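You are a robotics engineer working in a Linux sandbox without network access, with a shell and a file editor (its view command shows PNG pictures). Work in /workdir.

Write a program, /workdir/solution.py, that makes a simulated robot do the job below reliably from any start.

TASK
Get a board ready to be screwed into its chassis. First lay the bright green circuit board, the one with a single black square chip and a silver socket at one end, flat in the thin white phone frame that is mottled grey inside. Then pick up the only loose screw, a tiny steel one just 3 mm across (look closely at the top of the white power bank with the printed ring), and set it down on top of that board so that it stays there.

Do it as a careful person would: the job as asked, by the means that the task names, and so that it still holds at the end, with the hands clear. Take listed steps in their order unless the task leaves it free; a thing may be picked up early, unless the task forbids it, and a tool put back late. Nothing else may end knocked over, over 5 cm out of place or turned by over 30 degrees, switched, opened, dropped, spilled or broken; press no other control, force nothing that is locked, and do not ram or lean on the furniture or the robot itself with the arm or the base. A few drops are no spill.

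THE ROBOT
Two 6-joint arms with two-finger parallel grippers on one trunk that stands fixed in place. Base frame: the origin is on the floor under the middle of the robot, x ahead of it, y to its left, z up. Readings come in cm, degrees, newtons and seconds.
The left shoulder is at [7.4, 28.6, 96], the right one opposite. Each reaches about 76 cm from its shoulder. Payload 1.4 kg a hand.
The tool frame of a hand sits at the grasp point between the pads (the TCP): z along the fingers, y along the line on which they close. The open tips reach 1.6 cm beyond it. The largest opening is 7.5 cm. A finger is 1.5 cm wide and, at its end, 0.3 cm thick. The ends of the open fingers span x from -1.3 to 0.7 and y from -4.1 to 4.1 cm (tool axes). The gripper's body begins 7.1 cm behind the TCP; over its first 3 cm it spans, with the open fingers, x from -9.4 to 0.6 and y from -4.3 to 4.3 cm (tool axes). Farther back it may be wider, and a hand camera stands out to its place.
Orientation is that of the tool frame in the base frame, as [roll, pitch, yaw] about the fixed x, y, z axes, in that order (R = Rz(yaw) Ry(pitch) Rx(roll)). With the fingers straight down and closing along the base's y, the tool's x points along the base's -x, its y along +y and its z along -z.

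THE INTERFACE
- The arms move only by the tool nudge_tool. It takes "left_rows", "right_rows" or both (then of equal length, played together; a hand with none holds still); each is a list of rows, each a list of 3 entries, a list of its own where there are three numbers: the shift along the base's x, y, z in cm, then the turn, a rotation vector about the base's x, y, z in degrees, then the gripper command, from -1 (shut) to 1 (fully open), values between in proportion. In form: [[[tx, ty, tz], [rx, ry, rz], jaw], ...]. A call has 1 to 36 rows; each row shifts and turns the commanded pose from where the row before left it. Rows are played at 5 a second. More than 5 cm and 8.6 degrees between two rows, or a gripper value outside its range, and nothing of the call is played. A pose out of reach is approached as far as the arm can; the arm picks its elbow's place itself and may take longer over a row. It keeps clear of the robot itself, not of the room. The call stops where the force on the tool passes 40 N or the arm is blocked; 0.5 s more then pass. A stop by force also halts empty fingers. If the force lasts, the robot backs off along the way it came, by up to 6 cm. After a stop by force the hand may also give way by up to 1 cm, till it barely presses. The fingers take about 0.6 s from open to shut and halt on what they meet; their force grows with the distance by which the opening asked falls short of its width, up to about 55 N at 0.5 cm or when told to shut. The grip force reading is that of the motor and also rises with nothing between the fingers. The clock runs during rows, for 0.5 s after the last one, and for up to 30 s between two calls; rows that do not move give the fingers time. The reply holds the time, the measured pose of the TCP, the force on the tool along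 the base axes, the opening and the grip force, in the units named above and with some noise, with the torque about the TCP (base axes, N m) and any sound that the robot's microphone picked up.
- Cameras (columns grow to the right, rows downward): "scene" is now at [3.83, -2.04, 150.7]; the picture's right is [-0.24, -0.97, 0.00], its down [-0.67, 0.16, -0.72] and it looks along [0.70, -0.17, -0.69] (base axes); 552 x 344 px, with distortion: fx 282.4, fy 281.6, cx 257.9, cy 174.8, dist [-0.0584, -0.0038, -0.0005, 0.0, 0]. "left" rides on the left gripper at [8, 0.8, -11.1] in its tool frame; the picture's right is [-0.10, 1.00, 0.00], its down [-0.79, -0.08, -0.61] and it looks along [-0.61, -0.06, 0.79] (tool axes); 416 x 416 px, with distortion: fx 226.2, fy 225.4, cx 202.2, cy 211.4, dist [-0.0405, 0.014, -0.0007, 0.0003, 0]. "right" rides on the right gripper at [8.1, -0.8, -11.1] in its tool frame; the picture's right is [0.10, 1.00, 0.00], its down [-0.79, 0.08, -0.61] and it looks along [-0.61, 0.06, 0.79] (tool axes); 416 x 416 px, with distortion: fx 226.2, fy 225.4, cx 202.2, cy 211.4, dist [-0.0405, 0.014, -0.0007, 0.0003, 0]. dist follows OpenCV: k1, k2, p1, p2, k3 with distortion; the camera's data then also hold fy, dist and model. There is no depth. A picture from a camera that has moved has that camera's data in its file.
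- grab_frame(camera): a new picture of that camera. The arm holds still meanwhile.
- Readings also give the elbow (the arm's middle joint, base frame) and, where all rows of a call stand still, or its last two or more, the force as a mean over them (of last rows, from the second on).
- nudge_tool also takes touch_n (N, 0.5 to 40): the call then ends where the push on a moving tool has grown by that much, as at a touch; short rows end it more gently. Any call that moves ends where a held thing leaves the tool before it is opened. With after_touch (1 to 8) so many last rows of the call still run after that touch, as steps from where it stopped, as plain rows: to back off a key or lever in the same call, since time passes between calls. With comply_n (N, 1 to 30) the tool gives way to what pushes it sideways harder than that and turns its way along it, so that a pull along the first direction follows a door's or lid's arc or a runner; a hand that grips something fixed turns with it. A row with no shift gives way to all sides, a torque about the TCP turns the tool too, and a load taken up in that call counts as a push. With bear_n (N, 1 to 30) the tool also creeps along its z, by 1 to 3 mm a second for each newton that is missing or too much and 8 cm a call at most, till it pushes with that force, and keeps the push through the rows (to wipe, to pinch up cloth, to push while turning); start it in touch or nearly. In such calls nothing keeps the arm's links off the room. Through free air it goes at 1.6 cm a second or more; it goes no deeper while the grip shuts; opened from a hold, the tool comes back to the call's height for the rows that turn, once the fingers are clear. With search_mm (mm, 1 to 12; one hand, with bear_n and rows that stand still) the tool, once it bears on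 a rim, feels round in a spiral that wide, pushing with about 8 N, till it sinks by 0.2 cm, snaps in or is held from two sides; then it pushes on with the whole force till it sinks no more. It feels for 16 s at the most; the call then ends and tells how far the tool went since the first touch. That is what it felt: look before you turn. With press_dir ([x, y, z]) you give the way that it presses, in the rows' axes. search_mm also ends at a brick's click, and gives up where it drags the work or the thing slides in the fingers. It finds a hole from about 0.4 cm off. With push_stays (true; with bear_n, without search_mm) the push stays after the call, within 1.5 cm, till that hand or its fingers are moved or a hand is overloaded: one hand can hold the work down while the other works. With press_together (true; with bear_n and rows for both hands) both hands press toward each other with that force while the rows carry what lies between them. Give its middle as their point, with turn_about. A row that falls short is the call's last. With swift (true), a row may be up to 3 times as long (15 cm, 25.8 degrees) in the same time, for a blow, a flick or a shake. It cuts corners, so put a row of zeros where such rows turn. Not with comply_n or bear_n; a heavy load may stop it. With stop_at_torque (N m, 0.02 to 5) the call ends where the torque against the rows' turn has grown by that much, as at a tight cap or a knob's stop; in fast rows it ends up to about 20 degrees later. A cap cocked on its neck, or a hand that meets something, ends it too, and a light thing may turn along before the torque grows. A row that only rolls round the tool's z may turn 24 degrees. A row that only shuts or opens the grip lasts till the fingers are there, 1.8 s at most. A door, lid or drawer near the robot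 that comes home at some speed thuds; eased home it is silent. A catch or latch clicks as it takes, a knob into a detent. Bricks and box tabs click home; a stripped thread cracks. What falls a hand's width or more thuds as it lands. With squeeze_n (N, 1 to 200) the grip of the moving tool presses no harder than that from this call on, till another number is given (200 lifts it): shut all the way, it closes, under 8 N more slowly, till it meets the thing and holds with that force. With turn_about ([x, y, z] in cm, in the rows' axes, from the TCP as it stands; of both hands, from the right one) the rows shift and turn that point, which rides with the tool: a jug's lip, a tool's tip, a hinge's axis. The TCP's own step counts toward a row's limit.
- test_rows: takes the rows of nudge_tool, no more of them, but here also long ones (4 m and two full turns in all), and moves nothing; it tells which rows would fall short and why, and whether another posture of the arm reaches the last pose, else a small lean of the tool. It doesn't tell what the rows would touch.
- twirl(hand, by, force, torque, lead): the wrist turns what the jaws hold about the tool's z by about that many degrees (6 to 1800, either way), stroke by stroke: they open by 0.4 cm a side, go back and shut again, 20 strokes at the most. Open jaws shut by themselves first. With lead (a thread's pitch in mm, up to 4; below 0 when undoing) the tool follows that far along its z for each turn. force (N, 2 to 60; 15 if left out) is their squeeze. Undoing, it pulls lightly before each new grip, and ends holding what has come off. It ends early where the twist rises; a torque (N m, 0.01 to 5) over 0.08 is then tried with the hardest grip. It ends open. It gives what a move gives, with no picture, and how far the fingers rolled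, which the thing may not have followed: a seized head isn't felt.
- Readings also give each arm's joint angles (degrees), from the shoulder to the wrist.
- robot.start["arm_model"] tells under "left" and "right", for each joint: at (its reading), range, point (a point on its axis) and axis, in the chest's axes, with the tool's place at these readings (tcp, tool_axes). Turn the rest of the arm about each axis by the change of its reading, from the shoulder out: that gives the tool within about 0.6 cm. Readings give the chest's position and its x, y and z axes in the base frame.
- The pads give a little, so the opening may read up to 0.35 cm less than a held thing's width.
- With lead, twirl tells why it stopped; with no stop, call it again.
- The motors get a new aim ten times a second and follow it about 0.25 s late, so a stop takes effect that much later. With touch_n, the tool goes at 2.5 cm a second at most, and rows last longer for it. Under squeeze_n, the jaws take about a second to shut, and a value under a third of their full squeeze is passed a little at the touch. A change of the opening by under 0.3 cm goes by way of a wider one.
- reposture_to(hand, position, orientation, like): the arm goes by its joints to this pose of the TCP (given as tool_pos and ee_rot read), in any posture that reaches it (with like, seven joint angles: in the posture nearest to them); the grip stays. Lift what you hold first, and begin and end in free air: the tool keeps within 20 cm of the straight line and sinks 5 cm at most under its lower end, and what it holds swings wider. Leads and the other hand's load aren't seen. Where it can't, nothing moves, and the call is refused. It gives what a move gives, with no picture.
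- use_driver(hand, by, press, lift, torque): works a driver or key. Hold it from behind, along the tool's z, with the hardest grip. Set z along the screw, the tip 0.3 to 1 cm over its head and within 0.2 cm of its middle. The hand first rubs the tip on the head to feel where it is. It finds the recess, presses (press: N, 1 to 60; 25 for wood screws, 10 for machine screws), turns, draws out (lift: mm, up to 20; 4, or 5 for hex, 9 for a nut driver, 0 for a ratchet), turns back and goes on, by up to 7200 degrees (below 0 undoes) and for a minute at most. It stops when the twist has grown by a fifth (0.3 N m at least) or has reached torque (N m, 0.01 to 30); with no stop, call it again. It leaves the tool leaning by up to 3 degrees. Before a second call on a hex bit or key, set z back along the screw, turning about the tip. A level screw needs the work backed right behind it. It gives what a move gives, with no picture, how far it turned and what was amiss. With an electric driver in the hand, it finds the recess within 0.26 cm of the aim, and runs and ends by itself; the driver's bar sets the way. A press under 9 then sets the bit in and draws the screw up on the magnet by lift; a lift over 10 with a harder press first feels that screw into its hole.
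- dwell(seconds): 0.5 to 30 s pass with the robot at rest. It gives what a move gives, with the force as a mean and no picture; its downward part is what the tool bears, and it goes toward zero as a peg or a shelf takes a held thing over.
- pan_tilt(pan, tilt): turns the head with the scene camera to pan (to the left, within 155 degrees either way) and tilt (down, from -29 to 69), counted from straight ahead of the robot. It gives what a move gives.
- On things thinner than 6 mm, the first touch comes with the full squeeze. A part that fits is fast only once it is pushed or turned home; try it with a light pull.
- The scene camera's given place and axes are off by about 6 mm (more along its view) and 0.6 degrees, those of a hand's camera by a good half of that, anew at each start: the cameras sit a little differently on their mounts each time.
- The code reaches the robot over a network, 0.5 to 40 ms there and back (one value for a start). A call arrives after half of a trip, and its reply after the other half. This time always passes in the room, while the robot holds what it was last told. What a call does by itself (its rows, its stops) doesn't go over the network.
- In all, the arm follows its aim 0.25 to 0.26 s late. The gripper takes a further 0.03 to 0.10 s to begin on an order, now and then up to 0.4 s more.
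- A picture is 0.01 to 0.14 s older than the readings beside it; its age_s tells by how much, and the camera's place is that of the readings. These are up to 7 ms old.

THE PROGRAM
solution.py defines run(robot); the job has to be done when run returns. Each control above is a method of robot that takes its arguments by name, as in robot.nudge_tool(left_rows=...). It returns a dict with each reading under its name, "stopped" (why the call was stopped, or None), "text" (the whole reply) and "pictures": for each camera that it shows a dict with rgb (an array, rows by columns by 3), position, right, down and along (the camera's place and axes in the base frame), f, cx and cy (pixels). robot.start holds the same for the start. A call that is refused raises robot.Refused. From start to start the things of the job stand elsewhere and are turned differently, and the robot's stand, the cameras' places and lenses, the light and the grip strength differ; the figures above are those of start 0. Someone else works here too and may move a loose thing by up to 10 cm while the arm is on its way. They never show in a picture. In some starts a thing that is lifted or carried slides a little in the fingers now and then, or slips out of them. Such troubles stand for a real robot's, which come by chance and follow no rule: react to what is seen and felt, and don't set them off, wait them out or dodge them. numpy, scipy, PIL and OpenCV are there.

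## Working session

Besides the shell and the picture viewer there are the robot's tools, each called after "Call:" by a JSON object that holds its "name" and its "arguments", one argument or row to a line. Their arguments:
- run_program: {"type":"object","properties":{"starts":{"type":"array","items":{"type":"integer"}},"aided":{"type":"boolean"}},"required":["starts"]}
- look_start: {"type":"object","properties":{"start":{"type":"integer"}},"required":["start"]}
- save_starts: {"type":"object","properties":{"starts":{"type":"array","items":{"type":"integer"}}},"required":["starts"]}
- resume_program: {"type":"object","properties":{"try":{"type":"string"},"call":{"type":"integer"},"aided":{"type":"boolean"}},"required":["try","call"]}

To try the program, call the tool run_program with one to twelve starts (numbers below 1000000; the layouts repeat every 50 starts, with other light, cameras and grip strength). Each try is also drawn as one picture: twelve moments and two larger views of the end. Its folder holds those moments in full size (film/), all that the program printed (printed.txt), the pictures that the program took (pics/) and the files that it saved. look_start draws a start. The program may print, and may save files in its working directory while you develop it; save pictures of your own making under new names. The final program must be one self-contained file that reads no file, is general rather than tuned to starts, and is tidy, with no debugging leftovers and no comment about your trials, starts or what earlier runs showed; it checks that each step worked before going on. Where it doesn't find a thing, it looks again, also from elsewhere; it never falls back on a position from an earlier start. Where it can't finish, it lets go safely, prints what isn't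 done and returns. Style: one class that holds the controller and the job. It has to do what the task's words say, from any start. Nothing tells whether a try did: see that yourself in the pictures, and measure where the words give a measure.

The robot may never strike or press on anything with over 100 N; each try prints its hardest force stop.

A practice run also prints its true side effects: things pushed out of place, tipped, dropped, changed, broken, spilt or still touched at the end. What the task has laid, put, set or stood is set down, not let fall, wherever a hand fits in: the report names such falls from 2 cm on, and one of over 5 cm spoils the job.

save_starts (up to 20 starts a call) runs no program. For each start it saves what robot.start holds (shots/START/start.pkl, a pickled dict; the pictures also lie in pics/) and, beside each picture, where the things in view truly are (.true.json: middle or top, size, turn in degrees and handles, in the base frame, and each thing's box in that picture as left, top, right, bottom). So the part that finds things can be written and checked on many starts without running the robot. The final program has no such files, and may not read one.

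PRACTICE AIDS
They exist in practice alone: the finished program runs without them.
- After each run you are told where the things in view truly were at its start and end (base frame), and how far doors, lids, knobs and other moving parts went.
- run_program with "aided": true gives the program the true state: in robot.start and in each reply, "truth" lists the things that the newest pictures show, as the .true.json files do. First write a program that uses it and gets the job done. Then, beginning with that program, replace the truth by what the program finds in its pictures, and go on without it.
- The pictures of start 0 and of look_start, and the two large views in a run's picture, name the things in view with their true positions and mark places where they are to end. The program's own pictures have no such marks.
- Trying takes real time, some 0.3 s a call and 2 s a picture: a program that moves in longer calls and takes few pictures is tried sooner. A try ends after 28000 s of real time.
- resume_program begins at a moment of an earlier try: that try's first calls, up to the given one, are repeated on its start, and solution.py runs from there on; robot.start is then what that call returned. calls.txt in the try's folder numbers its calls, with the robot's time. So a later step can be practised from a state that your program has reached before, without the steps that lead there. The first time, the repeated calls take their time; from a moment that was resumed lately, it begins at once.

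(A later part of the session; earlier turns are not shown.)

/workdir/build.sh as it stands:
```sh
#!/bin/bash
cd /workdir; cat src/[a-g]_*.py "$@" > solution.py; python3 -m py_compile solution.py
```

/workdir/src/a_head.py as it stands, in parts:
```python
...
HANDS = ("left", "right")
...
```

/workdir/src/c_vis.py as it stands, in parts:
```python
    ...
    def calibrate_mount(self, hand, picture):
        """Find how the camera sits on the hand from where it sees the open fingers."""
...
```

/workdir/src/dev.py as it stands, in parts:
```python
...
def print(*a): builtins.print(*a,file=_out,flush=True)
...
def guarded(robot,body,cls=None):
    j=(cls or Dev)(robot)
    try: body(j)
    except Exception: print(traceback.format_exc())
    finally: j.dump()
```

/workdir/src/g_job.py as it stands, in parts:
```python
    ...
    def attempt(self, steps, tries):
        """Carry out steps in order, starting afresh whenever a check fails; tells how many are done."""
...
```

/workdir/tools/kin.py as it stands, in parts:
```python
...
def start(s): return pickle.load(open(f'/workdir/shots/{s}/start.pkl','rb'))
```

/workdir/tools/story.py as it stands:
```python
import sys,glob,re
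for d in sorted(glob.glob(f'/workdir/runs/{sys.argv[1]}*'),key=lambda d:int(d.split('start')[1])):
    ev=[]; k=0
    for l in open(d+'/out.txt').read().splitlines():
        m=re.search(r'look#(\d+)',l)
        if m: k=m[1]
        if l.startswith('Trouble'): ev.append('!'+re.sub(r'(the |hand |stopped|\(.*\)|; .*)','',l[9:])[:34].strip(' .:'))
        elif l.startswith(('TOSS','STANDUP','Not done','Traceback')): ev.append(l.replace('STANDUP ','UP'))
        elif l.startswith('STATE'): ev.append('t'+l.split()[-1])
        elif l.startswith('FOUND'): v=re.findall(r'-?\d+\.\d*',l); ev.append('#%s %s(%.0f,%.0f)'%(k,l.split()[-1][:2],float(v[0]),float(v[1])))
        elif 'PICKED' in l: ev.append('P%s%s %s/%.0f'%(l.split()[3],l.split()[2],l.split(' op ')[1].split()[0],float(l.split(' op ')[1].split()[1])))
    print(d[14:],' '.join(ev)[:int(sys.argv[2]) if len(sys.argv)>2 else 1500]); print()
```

```bash
cd /workdir; cat src/c_vis.py src/d_find.py; cat src/dev.py | head -80
```

```text
    # ------------------------------------------------------------------ pictures

    @staticmethod
    def camera_pose(picture):
        axes = np.array([picture["right"], picture["down"], picture["along"]]).T
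        return pose(picture["position"], turn_of(axes))

    @staticmethod
    def project(view, points):
        local = apply(inverse(view.camera), points)
        x, y = (local[..., i] / np.maximum(local[..., 2], 1e-3) for i in (0, 1))
        x, y = np.clip(x, -1.6, 1.6), np.clip(y, -1.6, 1.6)
        lens, r2 = view.lens, x * x + y * y
        k1, k2, p1, p2, k3 = lens["dist"]
        radial = 1 + r2 * (k1 + r2 * (k2 + r2 * k3))
        return np.stack([lens["cx"] + lens["f"] * (x * radial + 2 * p1 * x * y + p2 * (r2 + 2 * x * x)),
                         lens["cy"] + lens["fy"] * (y * radial + p1 * (r2 + 2 * y * y) + 2 * p2 * x * y)], -1)

    @staticmethod
    def sample(image, pixels, mode="constant"):
        return map_coordinates(image, [pixels[..., 1], pixels[..., 0]], order=1, mode=mode)

    def view_of(self, camera, picture):
        """A picture with its camera's true pose and the pixels that the hand itself leaves free."""
        rgb = picture["rgb"].astype(np.float32)
        view = SimpleNamespace(name=camera, lens=picture, rgb=rgb, camera=self.camera_pose(picture),
                               free=np.ones(rgb.shape[:2], np.float32))
        view.pivot = view.camera[:3, 3]
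        smooth = cv2.GaussianBlur(rgb, (0, 0), 0.8)
        view.green = np.clip((smooth[..., 1] - smooth[..., ::2].max(-1)) / (0.12 * smooth[..., 1] + 3), 0, 1)
        view.brown = cv2.dilate((smooth[..., 0] - smooth[..., 2]) / (smooth[..., 0] + 15), np.ones((3, 3)))
        if camera in HANDS:
            arm = self.arms[camera]
            view.hand = self.as_true(camera, view.camera @ inverse(arm.mount))
            view.camera = view.hand @ pose(arm.mount_shift) @ arm.mount
            view.pivot = view.hand[:3, 3]
            for finger in self.finger_outlines(camera):
                self.hide(view, apply(view.hand, finger), 2)
            rack = [[0.6, y, z] for z, ys in ((-6.3, (-7, 0, 7)), (-11, (7, 0, -7))) for y in ys]
            self.hide(view, apply(view.hand, rack), 2)
        return view

    def look(self, camera):
        return self.view_of(camera, self.robot.grab_frame(camera=camera)["pictures"][camera])

    def hide(self, view, polygon, margin):
        pixels = [np.round(self.project(view, polygon)).astype(np.int32)]
        cv2.fillPoly(view.free, pixels, 0)
        cv2.polylines(view.free, pixels, True, 0, 2 * margin + 1)

    def finger_outlines(self, hand):
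        finger = FINGER + [0, self.opening(hand) / 2, 0]
        return finger, finger * [1, -1, 1]

    def find_edges(self, view, points, directions, strength, reach):
        """Across each point of an outline, the subpixel place where strength(profile) peaks."""
        pixels = self.project(view, points)
        along = self.project(view, points + 0.01 * directions) - pixels
        normals = along[:, ::-1] * [1, -1] / (np.linalg.norm(along, axis=1, keepdims=True) + 1e-12)
        steps = np.arange(-reach - 1, reach + 1.01, 0.25)
        lines = pixels[:, None] + normals[:, None] * steps[:, None]
        profile = np.stack([self.sample(view.rgb[..., i], lines) for i in range(3)], -1)
        jump = strength(profile[:, :-8], profile[:, 8:], np.stack([lines[:, :-8], lines[:, 8:]]))
        steps = steps[4:-4]
        peak = jump.max(1)
        weight = np.clip(jump - peak[:, None] / 2, 0, None) * (np.abs(steps - steps[jump.argmax(1), None]) < 2.5)
        offsets = (weight * steps).sum(1) / (weight.sum(1) + 1e-9)
        return pixels + normals * offsets[:, None], normals, peak

    def calibrate_mount(self, hand, picture):
        """Find how the camera sits on the hand from where it sees the open fingers."""
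        arm = self.arms[hand]
        points, directions = [], []
        for finger in self.finger_outlines(hand):
            for a, b in zip(finger[:-1], finger[1:]):
                for share in np.arange(0.1, 1, 0.2):
                    points.append(a + share * (b - a))
                    directions.append(b - a)
        points, directions = np.array(points), np.array(directions)
        view = SimpleNamespace(lens=picture, rgb=cv2.GaussianBlur(picture["rgb"].astype(np.float32), (0, 0), 0.7))

        def contrast(inner, outer, _):
            change = inner - outer
            return np.hypot(change.mean(-1), 2.5 * (change[..., 0] - change[..., 2]))

        def misses(shift):
            view.camera = pose(shift) @ arm.mount
            return ((self.project(view, points) - edges) * normals).sum(1)[peak > 14]

        best = np.inf
        for across in ((0, 0, 0), (0.4, 0, 0.3), (-0.4, 0, -0.3), (0, 0.4, 0), (0, -0.4, 0)):
            shift = np.array(across, float)
            for reach in (8, 5, 3, 3):
                view.camera = pose(shift) @ arm.mount
                edges, normals, peak = self.find_edges(view, points, directions, contrast, reach)
                shift = least_squares(lambda s: np.r_[misses(s), s], shift, loss="cauchy", f_scale=0.5).x
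            cost = -np.exp(-misses(shift) ** 2).sum()
            if cost < best:
                best, arm.mount_shift = cost, shift

    @staticmethod
    def rim_of(thing, height=0.0):
        corners = np.array([[1, 1], [-1, 1], [-1, -1], [1, -1]]) * [thing.length / 2, thing.width / 2]
        return np.c_[corners, np.full(4, height)]

    def fit_outline(self, view, thing, guess, slack=(2.0, 0.5), reaches=(8, 4, 2, 2)):
        """Fit a thing's pose to its outline; slack is how far its tilt and height may differ from the guess."""
        corners = self.rim_of(thing)
        points, directions = [], []
        for a, b in zip(corners, np.roll(corners, -1, 0)):
            length = np.linalg.norm(b - a)
            for distance in np.linspace(thing.corner, length - thing.corner, 24):
                points.append(a + (b - a) * distance / length)
                directions.append((b - a) / length)
        points, directions = np.array(points), np.array(directions)
        inside = self.project(view, apply(guess, 0.6 * points + [0, 0, thing.height]))
        green = np.median(self.sample(view.rgb[..., 1], inside, "nearest"))
        tint = np.percentile(self.sample(view.brown, inside, "nearest"), 35)

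        def step_out(outer, inner, lines):
            if thing is BOARD:
                jump = (inner - outer) @ [-1, 1, 0] / (0.07 * green + 3)
            else:
                wood = np.percentile(outer[..., 0], 20, axis=1, keepdims=True)
                jump = (inner - outer) @ [-0.6, 0, 1] / (0.1 * wood + 2)
                jump = jump * (self.sample(view.brown, 1.5 * lines[0] - 0.5 * lines[1]) > tint + 0.09)
                white = inner.min(-1)
                rim = (white - outer.min(-1)) / 10 * (white / white.max(1, keepdims=True).clip(1)) ** 5
                jump = np.where(faces_camera[:, None] & (reach < 9), rim, jump)
            return np.where((self.sample(view.free, lines) > 0.99).all(0), jump, 0)

        def moved(change):
            return pose(change[3:]) @ about(view.pivot, change[:3]) @ guess

        def misses(change):
            return ((self.project(view, apply(moved(change), points)) - edges) * normals).sum(1)

        change = np.zeros(6)
        for reach in reaches:
            eye = apply(inverse(moved(change)), view.camera[:3, 3])
            faces_camera = np.cross(eye - points, directions)[:, 2] > 0
            points[:, 2] = np.where(faces_camera & (thing is BOARD), 0, thing.height)
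            edges, normals, peak = self.find_edges(view, apply(moved(change), points),
                                                   directions @ moved(change)[:3, :3].T, step_out, reach)
            found = peak > 1
            if found.sum() < 12:
                return None
            prior = 0.8 / np.array([slack[0], slack[0], 60, 30, 30, slack[1]])
            fit = least_squares(lambda c: np.r_[misses(c)[found], c * prior], change,
                                loss="soft_l1" if reach > 2 else "cauchy", f_scale=0.5)
            change = fit.x
        pixels = self.project(view, apply(moved(change), points))
        visible = self.sample(cv2.erode(view.free, np.ones((5, 5))), pixels) > 0.99
        if thing is not BOARD:
            visible &= self.sample(view.green, pixels) < 0.9
        good = found & visible & (np.abs(misses(change)) < 1.0)
        return SimpleNamespace(pose=moved(change), support=good.sum() / max(visible.sum(), 1), seen=good.mean(),
                               sides=good.reshape(4, -1).sum(1), edges=edges[good],
                               strain=np.abs(change[[0, 1, 5]] / [slack[0], slack[0], slack[1]]).max())

    def guess_places(self, view, thing, centre, radius, base, count=4):
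        """The likeliest poses of a thing, from a picture redrawn as seen from straight above."""
        cell = 0.35
        steps = np.arange(-radius - thing.length / 2, radius + thing.length / 2, cell)
        x, y = np.meshgrid(centre[0] + steps, centre[1] + steps)
        pixels = self.project(view, np.stack([x, y, np.full_like(x, base + thing.height / 2)], -1))
        known = self.sample(view.free, pixels) > 0.99
        if known.sum() < 100:
            return []
        rgb = np.stack([self.sample(view.rgb[..., i], pixels) for i in range(3)], -1)
        alike = self.sample(view.green, pixels)
        if thing is not BOARD:
            wood = np.percentile(rgb[..., 2][known], 35)
            pale = np.clip((rgb.min(-1) / (wood + 1) - 1.25) / 0.6, 0, 1)
            alike = np.maximum(pale, alike) if thing is FRAME else pale
        evidence = np.where(known, alike - 0.5, 0).astype(np.float32)
        span = np.arange(-int(thing.length * 0.6 / cell) - 3, int(thing.length * 0.6 / cell) + 4) * cell
        u, v = np.meshgrid(span, span)
        yaws, scores = np.arange(0, 180, 6), []
        for yaw in np.radians(yaws):
            outside = np.maximum(np.abs(u * np.cos(yaw) + v * np.sin(yaw)) - thing.length / 2,
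                                 np.abs(v * np.cos(yaw) - u * np.sin(yaw)) - thing.width / 2)
            inner, ring = outside < -0.2, (outside > 0.3) & (outside < 1.5)
            kernel = (inner / inner.sum() - ring / ring.sum()).astype(np.float32)
            scores.append(cv2.filter2D(evidence, -1, kernel, borderType=cv2.BORDER_CONSTANT))
        score, yaw = np.max(scores, 0), yaws[np.argmax(scores, 0)]
        score[np.hypot(x - centre[0], y - centre[1]) > radius] = 0
        guesses = []
        while len(guesses) < count and score.max() > 0.3:
            best = np.unravel_index(score.argmax(), score.shape)
            guesses.append((score[best], pose((x[best], y[best], base), (0, 0, yaw[best]))))
            score[np.hypot(x - x[best], y - y[best]) < 4] = 0
        return guesses

    # ------------------------------------------------------------------ finding things

    def survey(self):
        """With both hands out of the way, note where the head camera sees the three things."""
        for hand in HANDS:
            self.park(hand)
        self.places.pop(BOARD.name, None)
        for pan, tilt in ((-4, 54), (-25, 60), (18, 60), (-4, 42)):
            self.state = self.robot.pan_tilt(pan=pan, tilt=tilt)
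            view = self.look("scene")
            for thing in (BANK, FRAME, BOARD):
                ranked = []
                for score, guess in self.guess_places(view, thing, (52, -4), 42, BENCH_HEIGHT):
                    view.pivot = guess[:3, 3]
                    fit = self.fit_outline(view, thing, guess, (0.3, 0.3), (3, 2, 2))
                    if score > 0.6 and fit and fit.support > 0.78 and (fit.strain < 15 or thing is BOARD):
                        ranked.append((score + fit.support - fit.strain / 200, guess[:3, 3], yaw_of(fit.pose)))
                if ranked:
                    _, position, yaw = max(ranked, key=lambda entry: entry[0])
                    self.places[thing.name] = pose(position, (0, 0, yaw))
                    if thing is BOARD:
                        self.places[BOARD.name] = self.socket_ahead(view, self.places[BOARD.name])
                    if thing is BANK:
                        self.hide(view, apply(self.places[BANK.name], self.rim_of(BANK, 1.0)), 0)
            missing = [thing.name for thing in (BANK, FRAME, BOARD) if thing.name not in self.places]
            if not missing:
                return
        require(False, "not found on the bench: " + ", ".join(missing))

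    def best_fit(self, view, thing, guess, slack, radius=13.0):
        """The best fit of a thing's outline at or around a guess, facing the same way, or None."""
        others = self.guess_places(view, thing, guess[:2, 3], radius, guess[2, 3], 2) if radius else []
        rival = FRAME if thing is BANK else BANK
        guesses = [guess] + [other for _, other in others
                             if distance_outside(rival, self.places[rival.name], other[:3, 3]) > 0]
        fits = [self.fit_outline(view, thing, each, slack, reaches)
                for each in guesses for reaches in ((5, 3, 2, 2), (24, 14, 8, 5, 3, 2))]

        def credible(fit):
            if np.linalg.norm((fit.pose - guess)[:3, 3]) < 0.7 and fit.strain < 1.5:
                return fit.support > 0.5 and fit.seen > 0.2
            return fit.support > 0.75 and fit.seen > 0.3 and fit.strain < 4 and (fit.sides > 4).sum() >= 3

        fits = [fit for fit in fits if fit and credible(fit)]
        for fit in fits:
            fit.pose = fit.pose @ pose(turn=(0, 0, 180 * (fit.pose[:3, 0] @ guess[:3, 0] < 0)))
        return max(fits, key=lambda fit: fit.seen + fit.support - 0.03 * fit.strain, default=None)

    def spot(self, view, thing, radius=13.0):
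        """Find a flat-lying thing in a hand's picture, and learn from it how the hand truly stands."""
        arm = self.arms[view.name]
        last = self.places[thing.name]
        known = any(np.linalg.norm(place - view.pivot) < 10 for place, _ in arm.errors)
        fit = self.best_fit(view, thing, raised(last, BENCH_HEIGHT - last[2, 3]),
                            (1.5, 0.5) if known else (4.0, 1.2), radius)
        require(fit, f"the {view.name} hand's camera doesn't find the {thing.name}")
        tilt = np.degrees(np.cross(fit.pose[:3, 2], [0, 0, 1]))
        levelling = about(view.pivot, tilt)
        sag = BENCH_HEIGHT - (levelling @ fit.pose)[2, 3]
        levelling = raised(levelling, sag)
        error = self.error_near(view.name, view.pivot) + np.r_[tilt, sag]
        view.camera, view.hand = levelling @ view.camera, levelling @ view.hand
        view.pivot = view.hand[:3, 3]
        arm.errors = [entry for entry in arm.errors if np.linalg.norm(entry[0] - view.pivot) > 9]
        arm.errors.append((view.pivot, error))
        place = levelling @ fit.pose
        self.shift_thing(thing, pose(place[:3, 3], (0, 0, yaw_of(place))))
        return self.places[thing.name]

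    def shift_thing(self, thing, place):
        """Note a thing's new place; what lies on it goes along."""
        last = self.places[thing.name]
        if thing is self.support:
            self.screw = apply(place @ inverse(last), self.screw)
        if thing is FRAME and distance_outside(FRAME, last, self.places[BOARD.name][:3, 3]) < 0:
            self.places[BOARD.name] = place @ inverse(last) @ self.places[BOARD.name]
        self.places[thing.name] = place

    def viewpoint(self, hand, point, yaw=None, least_lean=18):
        """A pose within reach that has the point well in view, a little way ahead of the fingers."""
        bearing = self.bearing(hand, point)
        for facing in (bearing if yaw is None else yaw, bearing):
            for lean in range(least_lean, 52, 4):
                target = hand_pose(point, facing, lean) @ pose((-1.5, 0, -8))
                if self.reaches(hand, target, 7):
                    return target
        require(False, f"the {hand} hand can't get a view there")

    def inspect(self, hand, thing, yaw=None, least_lean=14):
        """Take a good look at a thing from above, moving again if it isn't where it was thought to be."""
        self.park(other_hand(hand))
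        for turn in (0, 0, 25, -25):
            point = np.r_[self.places[thing.name][:2, 3], BENCH_HEIGHT + thing.height]
            facing = (self.bearing(hand, point) if yaw is None else yaw) + turn
            self.travel(hand, self.viewpoint(hand, point, facing, least_lean))
            view = self.look(hand)
            with suppress(RuntimeError):
                if np.linalg.norm(self.spot(view, thing)[:2, 3] - point[:2]) < 2.5:
                    return view
        require(False, f"the {hand} hand's camera doesn't find the {thing.name}")


import pickle,builtins,copy,traceback,time
_out=open('out.txt','w')
def print(*a): builtins.print(*a,file=_out,flush=True)
np.set_printoptions(precision=2,suppress=True,linewidth=200)
class Dev(Job):
    log=[]; truth={}
    def say(s,h,tag=''):
        L=s.state; a=s.arms[h]; r=s.reading(h); w=s.where(h)
        print('   ',tag,h[0],'true',w[:3,3],'lag',(r-a.aim)[:3,3],np.round(turn_of(r@inverse(a.aim)),1),'F',L.get(h+'_mean force',L[h+'_ft_force']),'op',L[h+'_opening'],L[h+'_finger_force'],L['stopped'] or '',L['clock'])
    def look(s,c):
        r=s.robot.grab_frame(camera=c); s.truth={t['name']:t for t in r.get('truth',[])}
        arms={h:copy.deepcopy(vars(a)) for h,a in s.arms.items()}
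        s.log.append(dict(cam=c,pic=r['pictures'][c],state={k:v for k,v in s.state.items() if k not in('pictures','text')},truth=s.truth,arms=arms,places=dict(s.places),screw=s.screw,support=s.support and s.support.name))
        print('  look#%d'%(len(s.log)-1),c,'t=%.0f'%s.state['clock'],' '.join('%s%s/%s/%s'%(n.split()[-1],t['centre'],t.get('yaw'),t.get('tilt')) for n,t in s.truth.items() if n in('charging board','tiny loose screw')))
        return s.view_of(c,r['pictures'][c])
    def spot(s,view,thing,*a,**k):
        f=super().spot(view,thing,*a,**k); p=s.places[thing.name]
        print('    spot',thing.name,p[:3,3],'%.1f'%yaw_of(p),'err',s.error_near(view.name,view.pivot),'q',s.joint_angles(view.name))
        return f
    def survey(s,*a):
        super().survey(*a); print('survey',{k:(v[:3,3],round(yaw_of(v))) for k,v in s.places.items()})
    def plan_board(s,*a):
        t=time.process_time(); p=super().plan_board(*a); g=p[1].pose; print('plan',p[0],'w',p[1].width,g[:3,3],'face %.0f lean %.0f'%(np.degrees(np.arctan2(-g[0,1],g[1,1])),np.degrees(np.arccos(-g[2,2]))),'%.1fs'%(time.process_time()-t)); return p
    def easiest_seat(s,h,g,m,*a):
        r=super().easiest_seat(h,g,m,*a)
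        if not a: print('    seat',r,'grip',g[:3,3],turn_of(g@pose(turn=(0,180,0))))
        return r
    def land(s,h,T,*a,**k):
        a=list(a)
        if len(a)>2:
            sg=a[2]
            def sg2():
                nonlocal T
                T=sg(); print('    sighted miss',apply(inverse(T),s.where(h)[:3,3])); return T
            a[2]=sg2
        r=super().land(h,T,*a,**k); w=s.where(h); s.say(h,'landed miss %s %s'%((w-T)[:3,3],np.round(turn_of(w@inverse(T)),1))); return r
    def touch_down(s,h,floor):
        s.say(h,'poised'); s.trace=[]; 
        try: super().touch_down(h,floor)
        finally: print('    trace z-floor/aim-floor',' '.join('%.2f/%.2f'%(z-floor,a-floor) for z,a in s.trace)); s.trace=None
        s.say(h,'down')
    trace=None
    def board_is_seated(s):
        r=super().board_is_seated(); m=inverse(s.places['frame'])@s.places['board']; print('    seated',r,m[:3,3],yaw_of(m)); return r
    def play(s,h,*a,**k):
        try: super().play(h,*a,**k)
        finally:
            if s.trace is not None: s.trace.append((s.reading(h)[2,3],s.arms[h].aim[2,3]))
            x=[l for l in s.state['text'].splitlines() if not l.startswith(('left_','right_','clock','chest','head','left joints','right joints','truth'))]
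            x=[l for l in x if not l.startswith('stops so far')]
            if x: print('    TEXT',str(x)[:300])
    def set_jaw(s,h,o,**k):
        super().set_jaw(h,o,**k); s.say(h,'jaw %.1f'%o)
    def plan_screw(s):
        t=time.process_time(); p=super().plan_screw(); print('PLAN',p[0],p[1].name,p[2:],'%.1fs'%(time.process_time()-t)); return p
    def find_screw(s):
        super().find_screw(); print('FOUND',s.screw,s.support and s.support.name)
    def peaks(s,tag,r):
        P,S=r; S=S.copy(); o=[]
        for k in range(3):
            i=np.unravel_index(S.argmax(),S.shape); o.append('%.1f@%s'%(S[i],np.round(P[i][:2],1))); S[np.linalg.norm(P-P[i],axis=-1)<.8]=0
        print('    specks',tag,*o); return r
    def specks_on_bank(s,*a): return s.peaks('bank',super().specks_on_bank(*a))
    def specks_on_bench(s,*a): return s.peaks('wood',super().specks_on_bench(*a))
    def specks_on_board(s): return s.peaks('board',super().specks_on_board())
    def pick_screw(s,h,l):
        r=super().pick_screw(h,l); s.say(h,'PICKED lean %d'%r); return r
    def stand_screw_up(s):
        print('STANDUP',sum(s.poor_grips)); super().stand_screw_up()
    def dump(s): pickle.dump(s.log,open('log.pkl','wb'))
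def guarded(robot,body,cls=None):
    j=(cls or Dev)(robot)
    try: body(j)
    except Exception: print(traceback.format_exc())
    finally: j.dump()
```

```bash
cd /workdir; python3 tools/story.py 066 2>&1 | head -150
```

```text
066_start151 #10 ba(43,21) Pl14 0.03/14 #16 bo(52,-1)

066_start154 #10 ba(53,17) Pl20 0.22/19 #17 ba(53,16) Pl20 0.22/18 UP2 #24 ba(53,17) !fingers missed screw #33 ba(53,16) !fingers missed screw #46 ba(53,15) Pl22 0.21/10 UP3 #54 ba(53,15) Pl44 0.06/6 #61 No(45,1) !right doesn't come down where it s #73 No(45,1) !right doesn't come down where it s #86 No(44,1) Pr18 0.22/22 UP4 #105 No(44,2) Pl0 0.24/16 #130 No(49,0) !right :  in row 3 #136 No(48,-0) Pr18 0.22/11 UP5 #139 No(48,-0) !fingers missed screw #147 No(48,-0) !fingers missed screw #155 No(48,-0) Pr18 0.04/12 #160 bo(65,-6)

066_start181 #10 ba(43,11) !fingers missed screw #19 ba(42,10) Pl14 0.07/10 #26 bo(54,-8)

066_start186 !right hand's camera doesn't find b !right :  in row 8 : held thing lef !right :  in row 8 : held thing lef !right :  in row 8 : held thing lef !right :  in row 3 : held thing lef !right :  in row 8 : held thing lef !right :  in row 14 : held thing le #59 ba(44,17) Pl16 0.06/11 #68 bo(55,-8)

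066_start187 #10 ba(54,13) Pl20 0.08/9 #17 bo(49,-9)

066_start188 !right hand's camera doesn't find f #14 ba(43,17) !fingers missed screw #22 ba(43,17) Pl14 0.06/9 #29 No(37,-0) Pr14 0.06/7 #34 bo(51,-18)

066_start189 !right :  in row 10 : held thing le !right :  in row 8 : held thing lef #24 ba(48,17) !fingers missed screw #35 ba(49,17) !fingers missed screw #44 ba(49,18) Pl14 0.06/12 #52 bo(43,-9)

066_start220 #11 ba(43,17) !fingers missed screw #19 ba(43,17) !fingers missed screw #27 ba(44,17) !fingers missed screw #36 ba(44,17) Pl22 0.06/11 #42 bo(59,-11)

066_start221 !right :  in row 8 : held thing lef #17 ba(43,13) Pl14 0.08/5 #24 bo(47,-9)

066_start222 !frame is out of reach with this gr !left :  in row 8 : held thing left #21 ba(43,22) Pl14 0.04/14 #27 bo(62,2)

066_start223 #10 ba(48,17) Pl20 0.06/6 #19 bo(55,-14)

066_start224 #11 ba(48,12) Pl18 0.09/6 #22 bo(57,-9)
```

```bash
cd /workdir; sed -n 1,400p runs/066_start186/out.txt | grep -v "spot\|look#\|trace" | cut -c1-260 | head -120
```

```text
survey {'power bank': (array([42.5 , 15.55, 76.  ]), 90), 'frame': (array([57.5, -9. , 76. ]), 156), 'board': (array([ 49.95, -22.5 ,  76.  ]), 41)}
    seated False [ 1.38 15.41  0.  ] -114.55145126253667
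plan right w 1.35 [ 3.8  -0.18  0.35] face -90 lean 18 0.5s
plan right w 1.35 [ 3.8  -0.18  0.35] face -90 lean 18 0.3s
    seat (0.0, [0, 0, 0, 0]) grip [ 3.8  -0.18  0.35] [-14.13 -14.13 -89.19]
    seat (0.0, [0, 0, 0, 0]) grip [ 3.8  -0.18  0.35] [-14.13 -14.13 -89.19]
    seat (0.0, [0, 0, 0, 0]) grip [ 3.8  -0.18  0.35] [-14.13 -14.13 -89.19]
    jaw 3.6 r true [56.8  -5.65 83.75] lag [-0.22 -0.17 -1.04] [-0.5  1.2 -0.2] F [5.08, 2.0, -0.56] op 3.5 0.0  24.2
    poised r true [ 53.85 -19.99  77.87] lag [0.02 0.08 0.32] [ 0.2 -0.2  0.1] F [-2.6, -0.4, 0.4] op 3.5 0.1  35.4
    down r true [ 53.25 -20.07  76.11] lag [0.17 0.1  0.57] [ 0.2 -0.5  0.1] F [-6.8, -1.9, 0.4] op 3.5 0.0  43.3
Trouble: the right hand's camera doesn't find the board.
    jaw 7.5 r true [ 54.64 -19.66  79.52] lag [-0.34  0.02 -0.78] [-0.2  1.1 -0.1] F [3.81, 1.13, -1.11] op 7.5 0.0  47.0
survey {'power bank': (array([42.5 , 15.55, 76.  ]), 90), 'frame': (array([57.5, -9. , 76. ]), 156), 'board': (array([ 40.85, -22.5 ,  76.  ]), 50)}
    seated False [ 9.69 19.12  0.  ] -106.00405080397744
plan right w 1.35 [ 3.8  -0.13  0.28] face -90 lean 12 0.3s
plan right w 1.35 [ 3.8  -0.18  0.35] face -90 lean 18 0.3s
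    seat (0.0, [0, 0, 0, 0]) grip [ 3.8  -0.18  0.35] [-14.13 -14.13 -89.19]
    seat (0.0, [0, 0, 0, 0]) grip [ 3.8  -0.18  0.35] [-14.13 -14.13 -89.19]
    seat (0.0, [0, 0, 0, 0]) grip [ 3.8  -0.18  0.35] [-14.13 -14.13 -89.19]
    jaw 3.6 r true [56.93 -5.54 84.31] lag [-0.28 -0.15 -1.02] [-0.4  1.1 -0. ] F [-1.79, -1.08, -1.79] op 3.5 0.0  70.9
    poised r true [ 44.32 -19.63  77.64] lag [-0.17  0.1   0.09] [0.1 0.  0. ] F [-1.5, -0.5, 0.8] op 3.5 0.0  85.5
    down r true [ 43.8  -19.76  76.18] lag [0.21 0.09 0.47] [ 0.2 -0.6  0.1] F [-3.1, -1.8, 1.7] op 3.5 0.2  91.6
    sighted miss [-0.13  0.01  0.11]
    landed miss [ 0.13 -0.09 -0.07] [-0.4  0.5 -0. ] r true [ 43.8  -19.76  76.28] lag [0.21 0.09 0.47] [ 0.2 -0.6  0.1] F [-3.1, -1.8, 1.7] op 3.5 0.2  91.6
    jaw 0.0 r true [ 43.98 -19.64  76.35] lag [0.39 0.21 0.54] [ 0.2 -0.7  0. ] F [-2.16, -0.67, 2.13] op 1.33 13.0  94.7
    TEXT ['stopped in row 8 (right hand): the held thing left the tool; the commanded pose is now the measured one']
Trouble: the right hand stopped: stopped in row 8 (right hand): the held thing left the tool; the commanded pose is now the measured one.
    jaw 7.5 r true [ 45.37 -19.17  79.52] lag [-0.01 -0.   -0.  ] [-0.1  0.1 -0. ] F [-1.13, -0.59, -0.1] op 7.5 0.1  98.6
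survey {'power bank': (array([42.5 , 15.55, 76.  ]), 90), 'frame': (array([57.5, -9. , 76. ]), 156), 'board': (array([ 41.55, -22.5 ,  76.  ]), 49)}
    seated False [ 9.04 18.84  0.  ] -106.63056791663168
plan right w 1.35 [ 3.8  -0.13  0.28] face -90 lean 12 0.3s
plan right w 1.35 [ 3.8  -0.18  0.35] face -90 lean 18 0.3s
    seat (0.0, [0, 0, 0, 0]) grip [ 3.8  -0.18  0.35] [-14.13 -14.13 -89.19]
    seat (0.0, [0, 0, 0, 0]) grip [ 3.8  -0.18  0.35] [-14.13 -14.13 -89.19]
    seat (0.0, [0, 0, 0, 0]) grip [ 3.8  -0.18  0.35] [-14.13 -14.13 -89.19]
    jaw 3.6 r true [56.88 -5.55 83.9 ] lag [-0.06  0.06 -0.65] [-0.2  0.6 -0.1] F [4.65, 1.69, -0.49] op 3.6 0.2  124.3
    poised r true [ 45.18 -19.22  77.76] lag [0.04 0.13 0.22] [ 0.2 -0.3  0.1] F [-2.6, 0.1, 1.1] op 3.6 0.1  135.4
    down r true [ 44.58 -19.4   76.17] lag [0.23 0.08 0.47] [ 0.2 -0.6 -0. ] F [-2.2, -0.3, 2.7] op 3.6 0.4  141.5
    sighted miss [-0.11  0.04  0.1 ]
    landed miss [ 0.13 -0.06 -0.06] [-0.3  0.2 -0. ] r true [ 44.58 -19.4   76.28] lag [0.23 0.08 0.47] [ 0.2 -0.6 -0. ] F [-2.2, -0.3, 2.7] op 3.6 0.4  141.5
    jaw 0.0 r true [ 44.79 -19.28  76.36] lag [0.44 0.21 0.55] [ 0.3 -0.9  0.2] F [-2.75, -0.88, 2.23] op 1.33 12.2  144.2
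    TEXT ['stopped in row 8 (right hand): the held thing left the tool; the commanded pose is now the measured one']
Trouble: the right hand stopped: stopped in row 8 (right hand): the held thing left the tool; the commanded pose is now the measured one.
    jaw 7.5 r true [ 46.34 -18.79  79.49] lag [-0.01  0.   -0.01] [-0. -0. -0.] F [-0.2, -0.13, 0.03] op 7.47 0.1  148.4
survey {'power bank': (array([42.5 , 15.55, 76.  ]), 90), 'frame': (array([57.5, -9. , 76. ]), 156), 'board': (array([ 42.6, -21.8,  76. ]), 49)}
    seated False [ 8.38 17.77  0.  ] -107.19663457222602
plan right w 1.35 [ 3.8  -0.13  0.28] face -90 lean 12 0.2s
plan right w 1.35 [ 3.8  -0.18  0.35] face -90 lean 18 0.3s
    seat (0.0, [0, 0, 0, 0]) grip [ 3.8  -0.18  0.35] [-14.13 -14.13 -89.19]
    seat (0.0, [0, 0, 0, 0]) grip [ 3.8  -0.18  0.35] [-14.13 -14.13 -89.19]
    seat (0.0, [0, 0, 0, 0]) grip [ 3.8  -0.18  0.35] [-14.13 -14.13 -89.19]
    jaw 3.6 r true [56.69 -5.74 84.31] lag [-0.24 -0.18 -0.59] [-0.3  1.   0. ] F [4.23, 1.86, -0.67] op 3.56 0.1  174.0
    poised r true [ 46.47 -18.85  77.96] lag [0.16 0.01 0.42] [ 0.2 -0.3  0. ] F [-0.5, -0.4, 1.7] op 3.56 0.0  185.1
    down r true [ 45.7  -19.1   76.22] lag [0.24 0.05 0.51] [ 0.3 -0.7  0. ] F [0.2, 0.1, 1.2] op 3.56 0.2  191.2
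    sighted miss [-0.06 -0.09  0.09]
    landed miss [ 0.   -0.12 -0.07] [-0.3  0.4  0.2] r true [ 45.7  -19.1   76.28] lag [0.24 0.05 0.51] [ 0.3 -0.7  0. ] F [0.2, 0.1, 1.2] op 3.56 0.2  191.2
    jaw 0.0 r true [ 45.77 -19.03  76.33] lag [0.31 0.12 0.56] [ 0.4 -0.8 -0. ] F [-1.44, -0.05, 1.53] op 1.33 13.6  194.2
    TEXT ['stopped in row 8 (right hand): the held thing left the tool; the commanded pose is now the measured one']
Trouble: the right hand stopped: stopped in row 8 (right hand): the held thing left the tool; the commanded pose is now the measured one.
    jaw 7.5 r true [ 47.15 -18.6   79.65] lag [-0.01  0.01  0.01] [ 0.  0. -0.] F [-0.17, 0.14, -0.32] op 7.5 0.1  198.4
survey {'power bank': (array([42.5 , 15.55, 76.  ]), 90), 'frame': (array([57.5, -9. , 76. ]), 156), 'board': (array([ 43.65, -21.45,  76.  ]), 48)}
    seated False [ 7.56 17.02  0.  ] -107.43715688816425
plan right w 1.35 [ 3.8  -0.13  0.28] face -90 lean 12 0.2s
plan right w 1.35 [ 3.8  -0.18  0.35] face -90 lean 18 0.4s
    seat (0.0, [0, 0, 0, 0]) grip [ 3.8  -0.18  0.35] [-14.13 -14.13 -89.19]
    seat (0.0, [0, 0, 0, 0]) grip [ 3.8  -0.18  0.35] [-14.13 -14.13 -89.19]
    seat (0.0, [0, 0, 0, 0]) grip [ 3.8  -0.18  0.35] [-14.13 -14.13 -89.19]
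    jaw 3.6 r true [56.88 -5.84 84.5 ] lag [-0.08 -0.21 -0.43] [-0.3  0.8 -0.2] F [0.56, 0.17, -1.06] op 3.6 0.1  224.2
    poised r true [ 47.44 -18.44  77.89] lag [0.15 0.1  0.35] [ 0.4 -0.2  0.1] F [-0.6, 0.4, 0.6] op 3.6 0.0  235.2
    down r true [ 46.78 -18.7   76.22] lag [0.23 0.04 0.52] [ 0.2 -0.6  0. ] F [-0.4, 0.4, 1.5] op 3.6 0.1  241.3
    sighted miss [-0.13  0.04  0.11]
    landed miss [ 0.15 -0.07 -0.06] [-0.1  0.3  0.2] r true [ 46.78 -18.7   76.28] lag [0.23 0.04 0.52] [ 0.2 -0.6  0. ] F [-0.4, 0.4, 1.5] op 3.6 0.1  241.3
    jaw 0.0 r true [ 46.84 -18.6   76.33] lag [0.29 0.15 0.56] [ 0.3 -0.7  0.2] F [0.92, 0.58, 2.1] op 1.33 11.8  244.0
    seat (0.0, [0, 0, 0, 0]) grip [ 3.8  -0.18  0.35] [-14.13 -14.13 -89.19]
    TEXT ['stopped in row 3 (right hand): the held thing left the tool; the commanded pose is now the measured one']
Trouble: the right hand stopped: stopped in row 3 (right hand): the held thing left the tool; the commanded pose is now the measured one.
    jaw 7.5 r true [ 48.19 -17.84  80.02] lag [-0.17 -0.08 -0.03] [-0.2  0.2  0.1] F [-1.28, -0.49, -0.72] op 7.5 0.1  248.8
survey {'power bank': (array([42.5 , 15.55, 76.  ]), 90), 'frame': (array([57.5, -9. , 76. ]), 156), 'board': (array([ 45.4, -21.1,  76. ]), 51)}
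    seated False [ 6.11 15.99  0.  ] -105.14115668506864
plan right w 1.35 [ 3.8  -0.13  0.28] face -90 lean 12 0.2s
plan right w 1.35 [ 3.8  -0.18  0.35] face -90 lean 18 0.2s
    seat (0.0, [0, 0, 0, 0]) grip [ 3.8  -0.18  0.35] [-14.13 -14.13 -89.19]
    seat (0.0, [0, 0, 0, 0]) grip [ 3.8  -0.18  0.35] [-14.13 -14.13 -89.19]
    seat (0.0, [0, 0, 0, 0]) grip [ 3.8  -0.18  0.35] [-14.13 -14.13 -89.19]
    jaw 3.6 r true [57.05 -5.62 84.64] lag [-0.04 -0.01 -0.28] [-0.2  0.8  0.1] F [2.49, 1.09, -0.77] op 3.6 0.0  273.7
    poised r true [ 49.05 -17.9   78.22] lag [0.25 0.06 0.68] [ 0.4 -0.7  0. ] F [-1.9, -0.7, 1.7] op 3.6 0.0  284.8
    down r true [ 48.08 -18.12  76.21] lag [0.21 0.05 0.63] [ 0.2 -0.6  0.1] F [0.3, -0.3, 2.1] op 3.6 0.0  290.9
    sighted miss [ 0.02 -0.17  0.04]
    landed miss [-0.11 -0.13 -0.05] [-0.3  0.6  0.2] r true [ 48.08 -18.12  76.3 ] lag [0.21 0.05 0.63] [ 0.2 -0.6  0.1] F [0.3, -0.3, 2.1] op 3.6 0.0  290.9
    jaw 0.0 r true [ 48.15 -18.12  76.31] lag [0.28 0.05 0.64] [ 0.4 -0.6  0.2] F [-1.52, -0.4, 1.38] op 1.33 13.2  293.9
    seat (0.0, [0, 0, 0, 0]) grip [ 3.8  -0.18  0.35] [-14.13 -14.13 -89.19]
    TEXT ['stopped in row 8 (right hand): the held thing left the tool; the commanded pose is now the measured one']
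Trouble: the right hand stopped: stopped in row 8 (right hand): the held thing left the tool; the commanded pose is now the measured one.
    jaw 7.5 r true [ 51.07 -14.15  80.35] lag [-0.05 -0.05 -0.09] [-0.   0.  -0.2] F [2.92, 1.06, -0.7] op 7.5 0.1  299.7
survey {'power bank': (array([42.5 , 15.55, 76.  ]), 90), 'frame': (array([57.5, -9. , 76. ]), 156), 'board': (array([ 48.9, -19. ,  76. ]), 58)}
    seated False [ 3.76 12.64  0.  ] -97.61608225095215
plan right w 1.35 [ 3.8  -0.13  0.28] face -90 lean 12 0.3s
plan right w 1.35 [ 3.8  -0.18  0.35] face -90 lean 18 0.3s
    seat (0.0, [0, 0, 0, 0]) grip [ 3.8  -0.18  0.35] [-14.13 -14.13 -89.19]
    seat (0.0, [0, 0, 0, 0]) grip [ 3.8  -0.18  0.35] [-14.13 -14.13 -89.19]
    seat (0.0, [0, 0, 0, 0]) grip [ 3.8  -0.18  0.35] [-14.13 -14.13 -89.19]
    jaw 3.6 r true [56.94 -5.75 84.69] lag [-0.13 -0.17 -0.42] [ 0.2  0.6 -0. ] F [1.19, 0.6, -0.8] op 3.6 0.3  325.5
    poised r true [ 51.93 -15.78  78.07] lag [ 0.12 -0.02  0.53] [ 0.2 -0.8 -0.1] F [0.1, 0.6, 0.7] op 3.6 0.1  336.4
    down r true [ 51.14 -15.91  76.2 ] lag [0.29 0.14 0.75] [ 0.2 -0.9  0.1] F [1.3, 0.9, 2.5] op 3.6 0.1  343.4
    sighted miss [ 0.   -0.2   0.06]
    landed miss [-0.09 -0.19 -0.05] [-0.4  0.  -0. ] r true [ 51.14 -15.91  76.29] lag [0.29 0.14 0.75] [ 0.2 -0.9  0.1] F [1.3, 0.9, 2.5] op 3.6 0.1  343.4
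    jaw 0.0 r true [ 51.29 -15.88  76.35] lag [0.44 0.17 0.8 ] [ 0.4 -1.5 -0.2] F [1.99, 0.69, 1.73] op 1.33 13.4  346.4
    seat (0.0, [0, 0, 0, 0]) grip [ 3.8  -0.18  0.35] [-14.13 -14.13 -89.19]
    TEXT ['stopped in row 14 (right hand): the held thing left the tool; the commanded pose is now the measured one']
Trouble: the right hand stopped: stopped in row 14 (right hand): the held thing left the tool; the commanded pose is now the measured one.
    jaw 7.5 r true [54.17 -9.94 80.02] lag [-0.09 -0.05 -0.03] [-0.   0.2  0. ] F [-1.74, -0.65, -0.41] op 7.5 0.1  353.8
survey {'power bank': (array([42.5 , 15.55, 76.  ]), 90), 'frame': (array([57.85, -8.65, 76.  ]), 156), 'board': (array([ 52.75, -15.85,  76.  ]), 95)}
    seated False [1.67 8.66 0.  ] -60.72357336723521
plan right w 1.35 [ 3.8  -0.18  0.35] face -90 lean 18 0.3s
plan right w 1.35 [ 3.8  -0.18  0.35] face -90 lean 18 0.4s
    seat (0.0, [0, 0, 0, 0]) grip [ 3.8  -0.18  0.35] [-14.13 -14.13 -89.19]
    seat (0.0, [0, 0, 0, 0]) grip [ 3.8  -0.18  0.35] [-14.13 -14.13 -89.19]
    seat (0.0, [0, 0, 0, 0]) grip [ 3.8  -0.18  0.35] [-14.13 -14.13 -89.19]
    jaw 3.6 r true [56.67 -5.77 84.14] lag [-0.35 -0.19 -0.77] [-0.4  1.  -0.2] F [-0.07, -0.01, -1.47] op 3.56 0.1  379.9
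    poised r true [ 53.37 -11.65  78.57] lag [-0.02  0.02  0.48] [ 0.  -0.4  0. ] F [-1.4, -0.7, 1.0] op 3.56 0.1  389.5
```

```bash
cd /workdir; cat > /tmp/sl.py <<'E'
import glob,re,collections
st=collections.defaultdict(list)
for f in sorted(glob.glob('runs/0[3-6]*_start*/out.txt')):
    L=open(f).read().splitlines()
    plan=None;held=False;seq=[]
    for l in L:
        m=re.match(r'plan (\w+) w ([\d.]+) .* face (-?\d+) lean (\d+)',l)
        if m:
            if held: seq.append((plan,'ok'))
            held=False; plan=(m[2],m[3],m[4])
        if plan and 'jaw 0.0' in l and not held and plan: held=True
        if held and 'left the tool' in l and 'TEXT' in l:
            r=re.search(r'row (\d+)',l); seq.append((plan,'slip'+(r[1] if r else ''))); held=False; plan=None
        if held and l.startswith('Trouble'): seq.append((plan,'T')); held=False; plan=None
        if held and 'seated' in l: seq.append((plan,'ok')); held=False; plan=None
    if any(s!='ok' for _,s in seq): print(f[5:-8],[(p[0],p[1],p[2],s) for p,s in seq])
    for p,s in seq[:1]: st[p[:2]].append(s)
for k,v in st.items(): print(k,collections.Counter(x[:4] for x in v))
E
python3 /tmp/sl.py
```

```text
031_start2 [('1.35', '-90', '12', 'slip8'), ('1.35', '-90', '18', 'ok')]
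031_start21 [('1.35', '90', '6', 'slip8'), ('1.35', '90', '6', 'slip10'), ('1.35', '90', '6', 'slip12'), ('1.35', '90', '6', 'ok')]
033_start24 [('1.35', '-90', '30', 'slip5')]
042_start102 [('1.35', '-90', '12', 'T'), ('1.35', '-90', '12', 'ok')]
042_start13 [('1.35', '90', '36', 'slip21'), ('1.35', '90', '36', 'slip8'), ('1.35', '90', '36', 'ok')]
043_start205 [('6.0', '180', '24', 'slip13'), ('1.35', '-90', '6', 'ok')]
043_start214 [('1.35', '90', '6', 'slip20'), ('1.35', '90', '6', 'ok')]
043_start218 [('1.35', '90', '6', 'slip4'), ('1.35', '90', '6', 'ok')]
043_start219 [('1.35', '-90', '30', 'slip16'), ('1.35', '-90', '30', 'ok')]
048_start21 [('1.35', '90', '6', 'slip7'), ('1.35', '90', '6', 'ok')]
048_start23 [('1.35', '90', '18', 'slip11'), ('1.35', '90', '18', 'ok')]
048_start30 [('1.35', '-90', '6', 'slip10')]
048_start31 [('1.35', '90', '6', 'slip8'), ('1.35', '90', '6', 'T'), ('1.35', '90', '6', 'slip17'), ('1.35', '90', '6', 'ok')]
049_start70 [('6.0', '-0', '30', 'slip4')]
049_start80 [('1.35', '-90', '6', 'slip7'), ('1.35', '-90', '6', 'ok')]
050_start130 [('1.35', '-90', '6', 'slip8'), ('1.35', '-90', '6', 'slip7'), ('1.35', '-90', '6', 'ok')]
050_start131 [('1.35', '90', '6', 'slip15'), ('1.35', '90', '6', 'ok')]
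050_start85 [('1.35', '90', '24', 'slip4')]
050_start88 [('1.35', '-90', '24', 'slip8'), ('1.35', '-90', '24', 'ok')]
051_start114 [('1.35', '90', '6', 'slip14'), ('1.35', '90', '6', 'T'), ('1.35', '90', '6', 'ok')]
051_start117 [('1.35', '90', '36', 'slip5'), ('1.35', '90', '36', 'ok')]
051_start120 [('6.0', '-0', '30', 'slip2')]
051_start87 [('1.35', '90', '6', 'slip13'), ('1.35', '90', '6', 'ok')]
052_start111 [('1.35', '90', '24', 'slip15'), ('1.35', '90', '24', 'ok')]
052_start114 [('1.35', '90', '6', 'slip19'), ('1.35', '90', '6', 'ok')]
052_start117 [('1.35', '90', '36', 'slip17'), ('1.35', '90', '36', 'ok')]
052_start120 [('6.0', '-0', '30', 'slip13'), ('1.0', '-0', '36', 'ok')]
052_start87 [('1.35', '90', '6', 'T'), ('1.35', '90', '6', 'slip8'), ('1.35', '90', '6', 'ok')]
054_start151 [('1.35', '-90', '24', 'slip8'), ('1.35', '-90', '24', 'slip8'), ('1.35', '90', '6', 'T'), ('1.35', '-90', '24', 'ok')]
066_start186 [('1.35', '-90', '18', 'slip8'), ('1.35', '-90', '18', 'slip8'), ('1.35', '-90', '18', 'slip8'), ('1.35', '-90', '18', 'slip3'), ('1.35', '-90', '18', 'slip8'), ('1.35', '-90', '18', 'slip14'), ('1.35', '-90', '18', 'ok')]
066_start189 [('1.35', '90', '6', 'slip10'), ('1.35', '90', '6', 'slip8'), ('1.35', '90', '6', 'ok')]
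066_start221 [('1.35', '90', '6', 'slip8'), ('1.35', '90', '6', 'ok')]
066_start222 [('6.0', '-0', '30', 'slip8'), ('6.0', '-0', '30', 'ok')]
('6.0', '180') Counter({'ok': 13, 'slip': 1})
('1.35', '90') Counter({'ok': 33, 'slip': 17, 'T': 1})
('1.35', '-90') Counter({'ok': 21, 'slip': 9, 'T': 1})
('6.0', '-0') Counter({'ok': 13, 'slip': 4})
```

```bash
cd /workdir; cat /tmp/t19.py; cat > /tmp/t30.py <<'E'
class D2(Dev):
    def board_grips(s):
        for g in super().board_grips():
            if g.width<5: g.squeeze=30
            yield g
def run(robot):
    def body(j):
        for hand in HANDS: j.calibrate_mount(hand, robot.start["pictures"][hand])
        j.attempt([j.lay_board],12); j.attempt([j.withdraw],2)
    guarded(robot,body,D2)
E
./build.sh src/dev.py /tmp/t30.py
```

```text
def closeup(j,h,P,turn=0,aheads=(7,5,3,1,-1)):
    y=j.bearing(h,P)+turn
    for ahead in aheads:
        for lean in range(22+2*ahead,48,3):
            T=resting_pose(apply(pose(P,(0,0,y)),(ahead,0,2.6)),y,lean)
            if j.reaches(h,T,5):
                j.travel(h,T); print('CLOSE',ahead,lean); v=j.look(h); j.orient(v,FRAME); return
def body(j):
    j.run()
    try:
        P=np.r_[j.screw[:2],76.8]; h=j.nearer_hand(P)
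        closeup(j,h,P); closeup(j,h,P,35); closeup(j,h,P,0,(0,-1)); print('FINAL'); j.park(h); j.look(h)
    except Exception as e: print('no final look',e)
def run(robot): guarded(robot,body)
```

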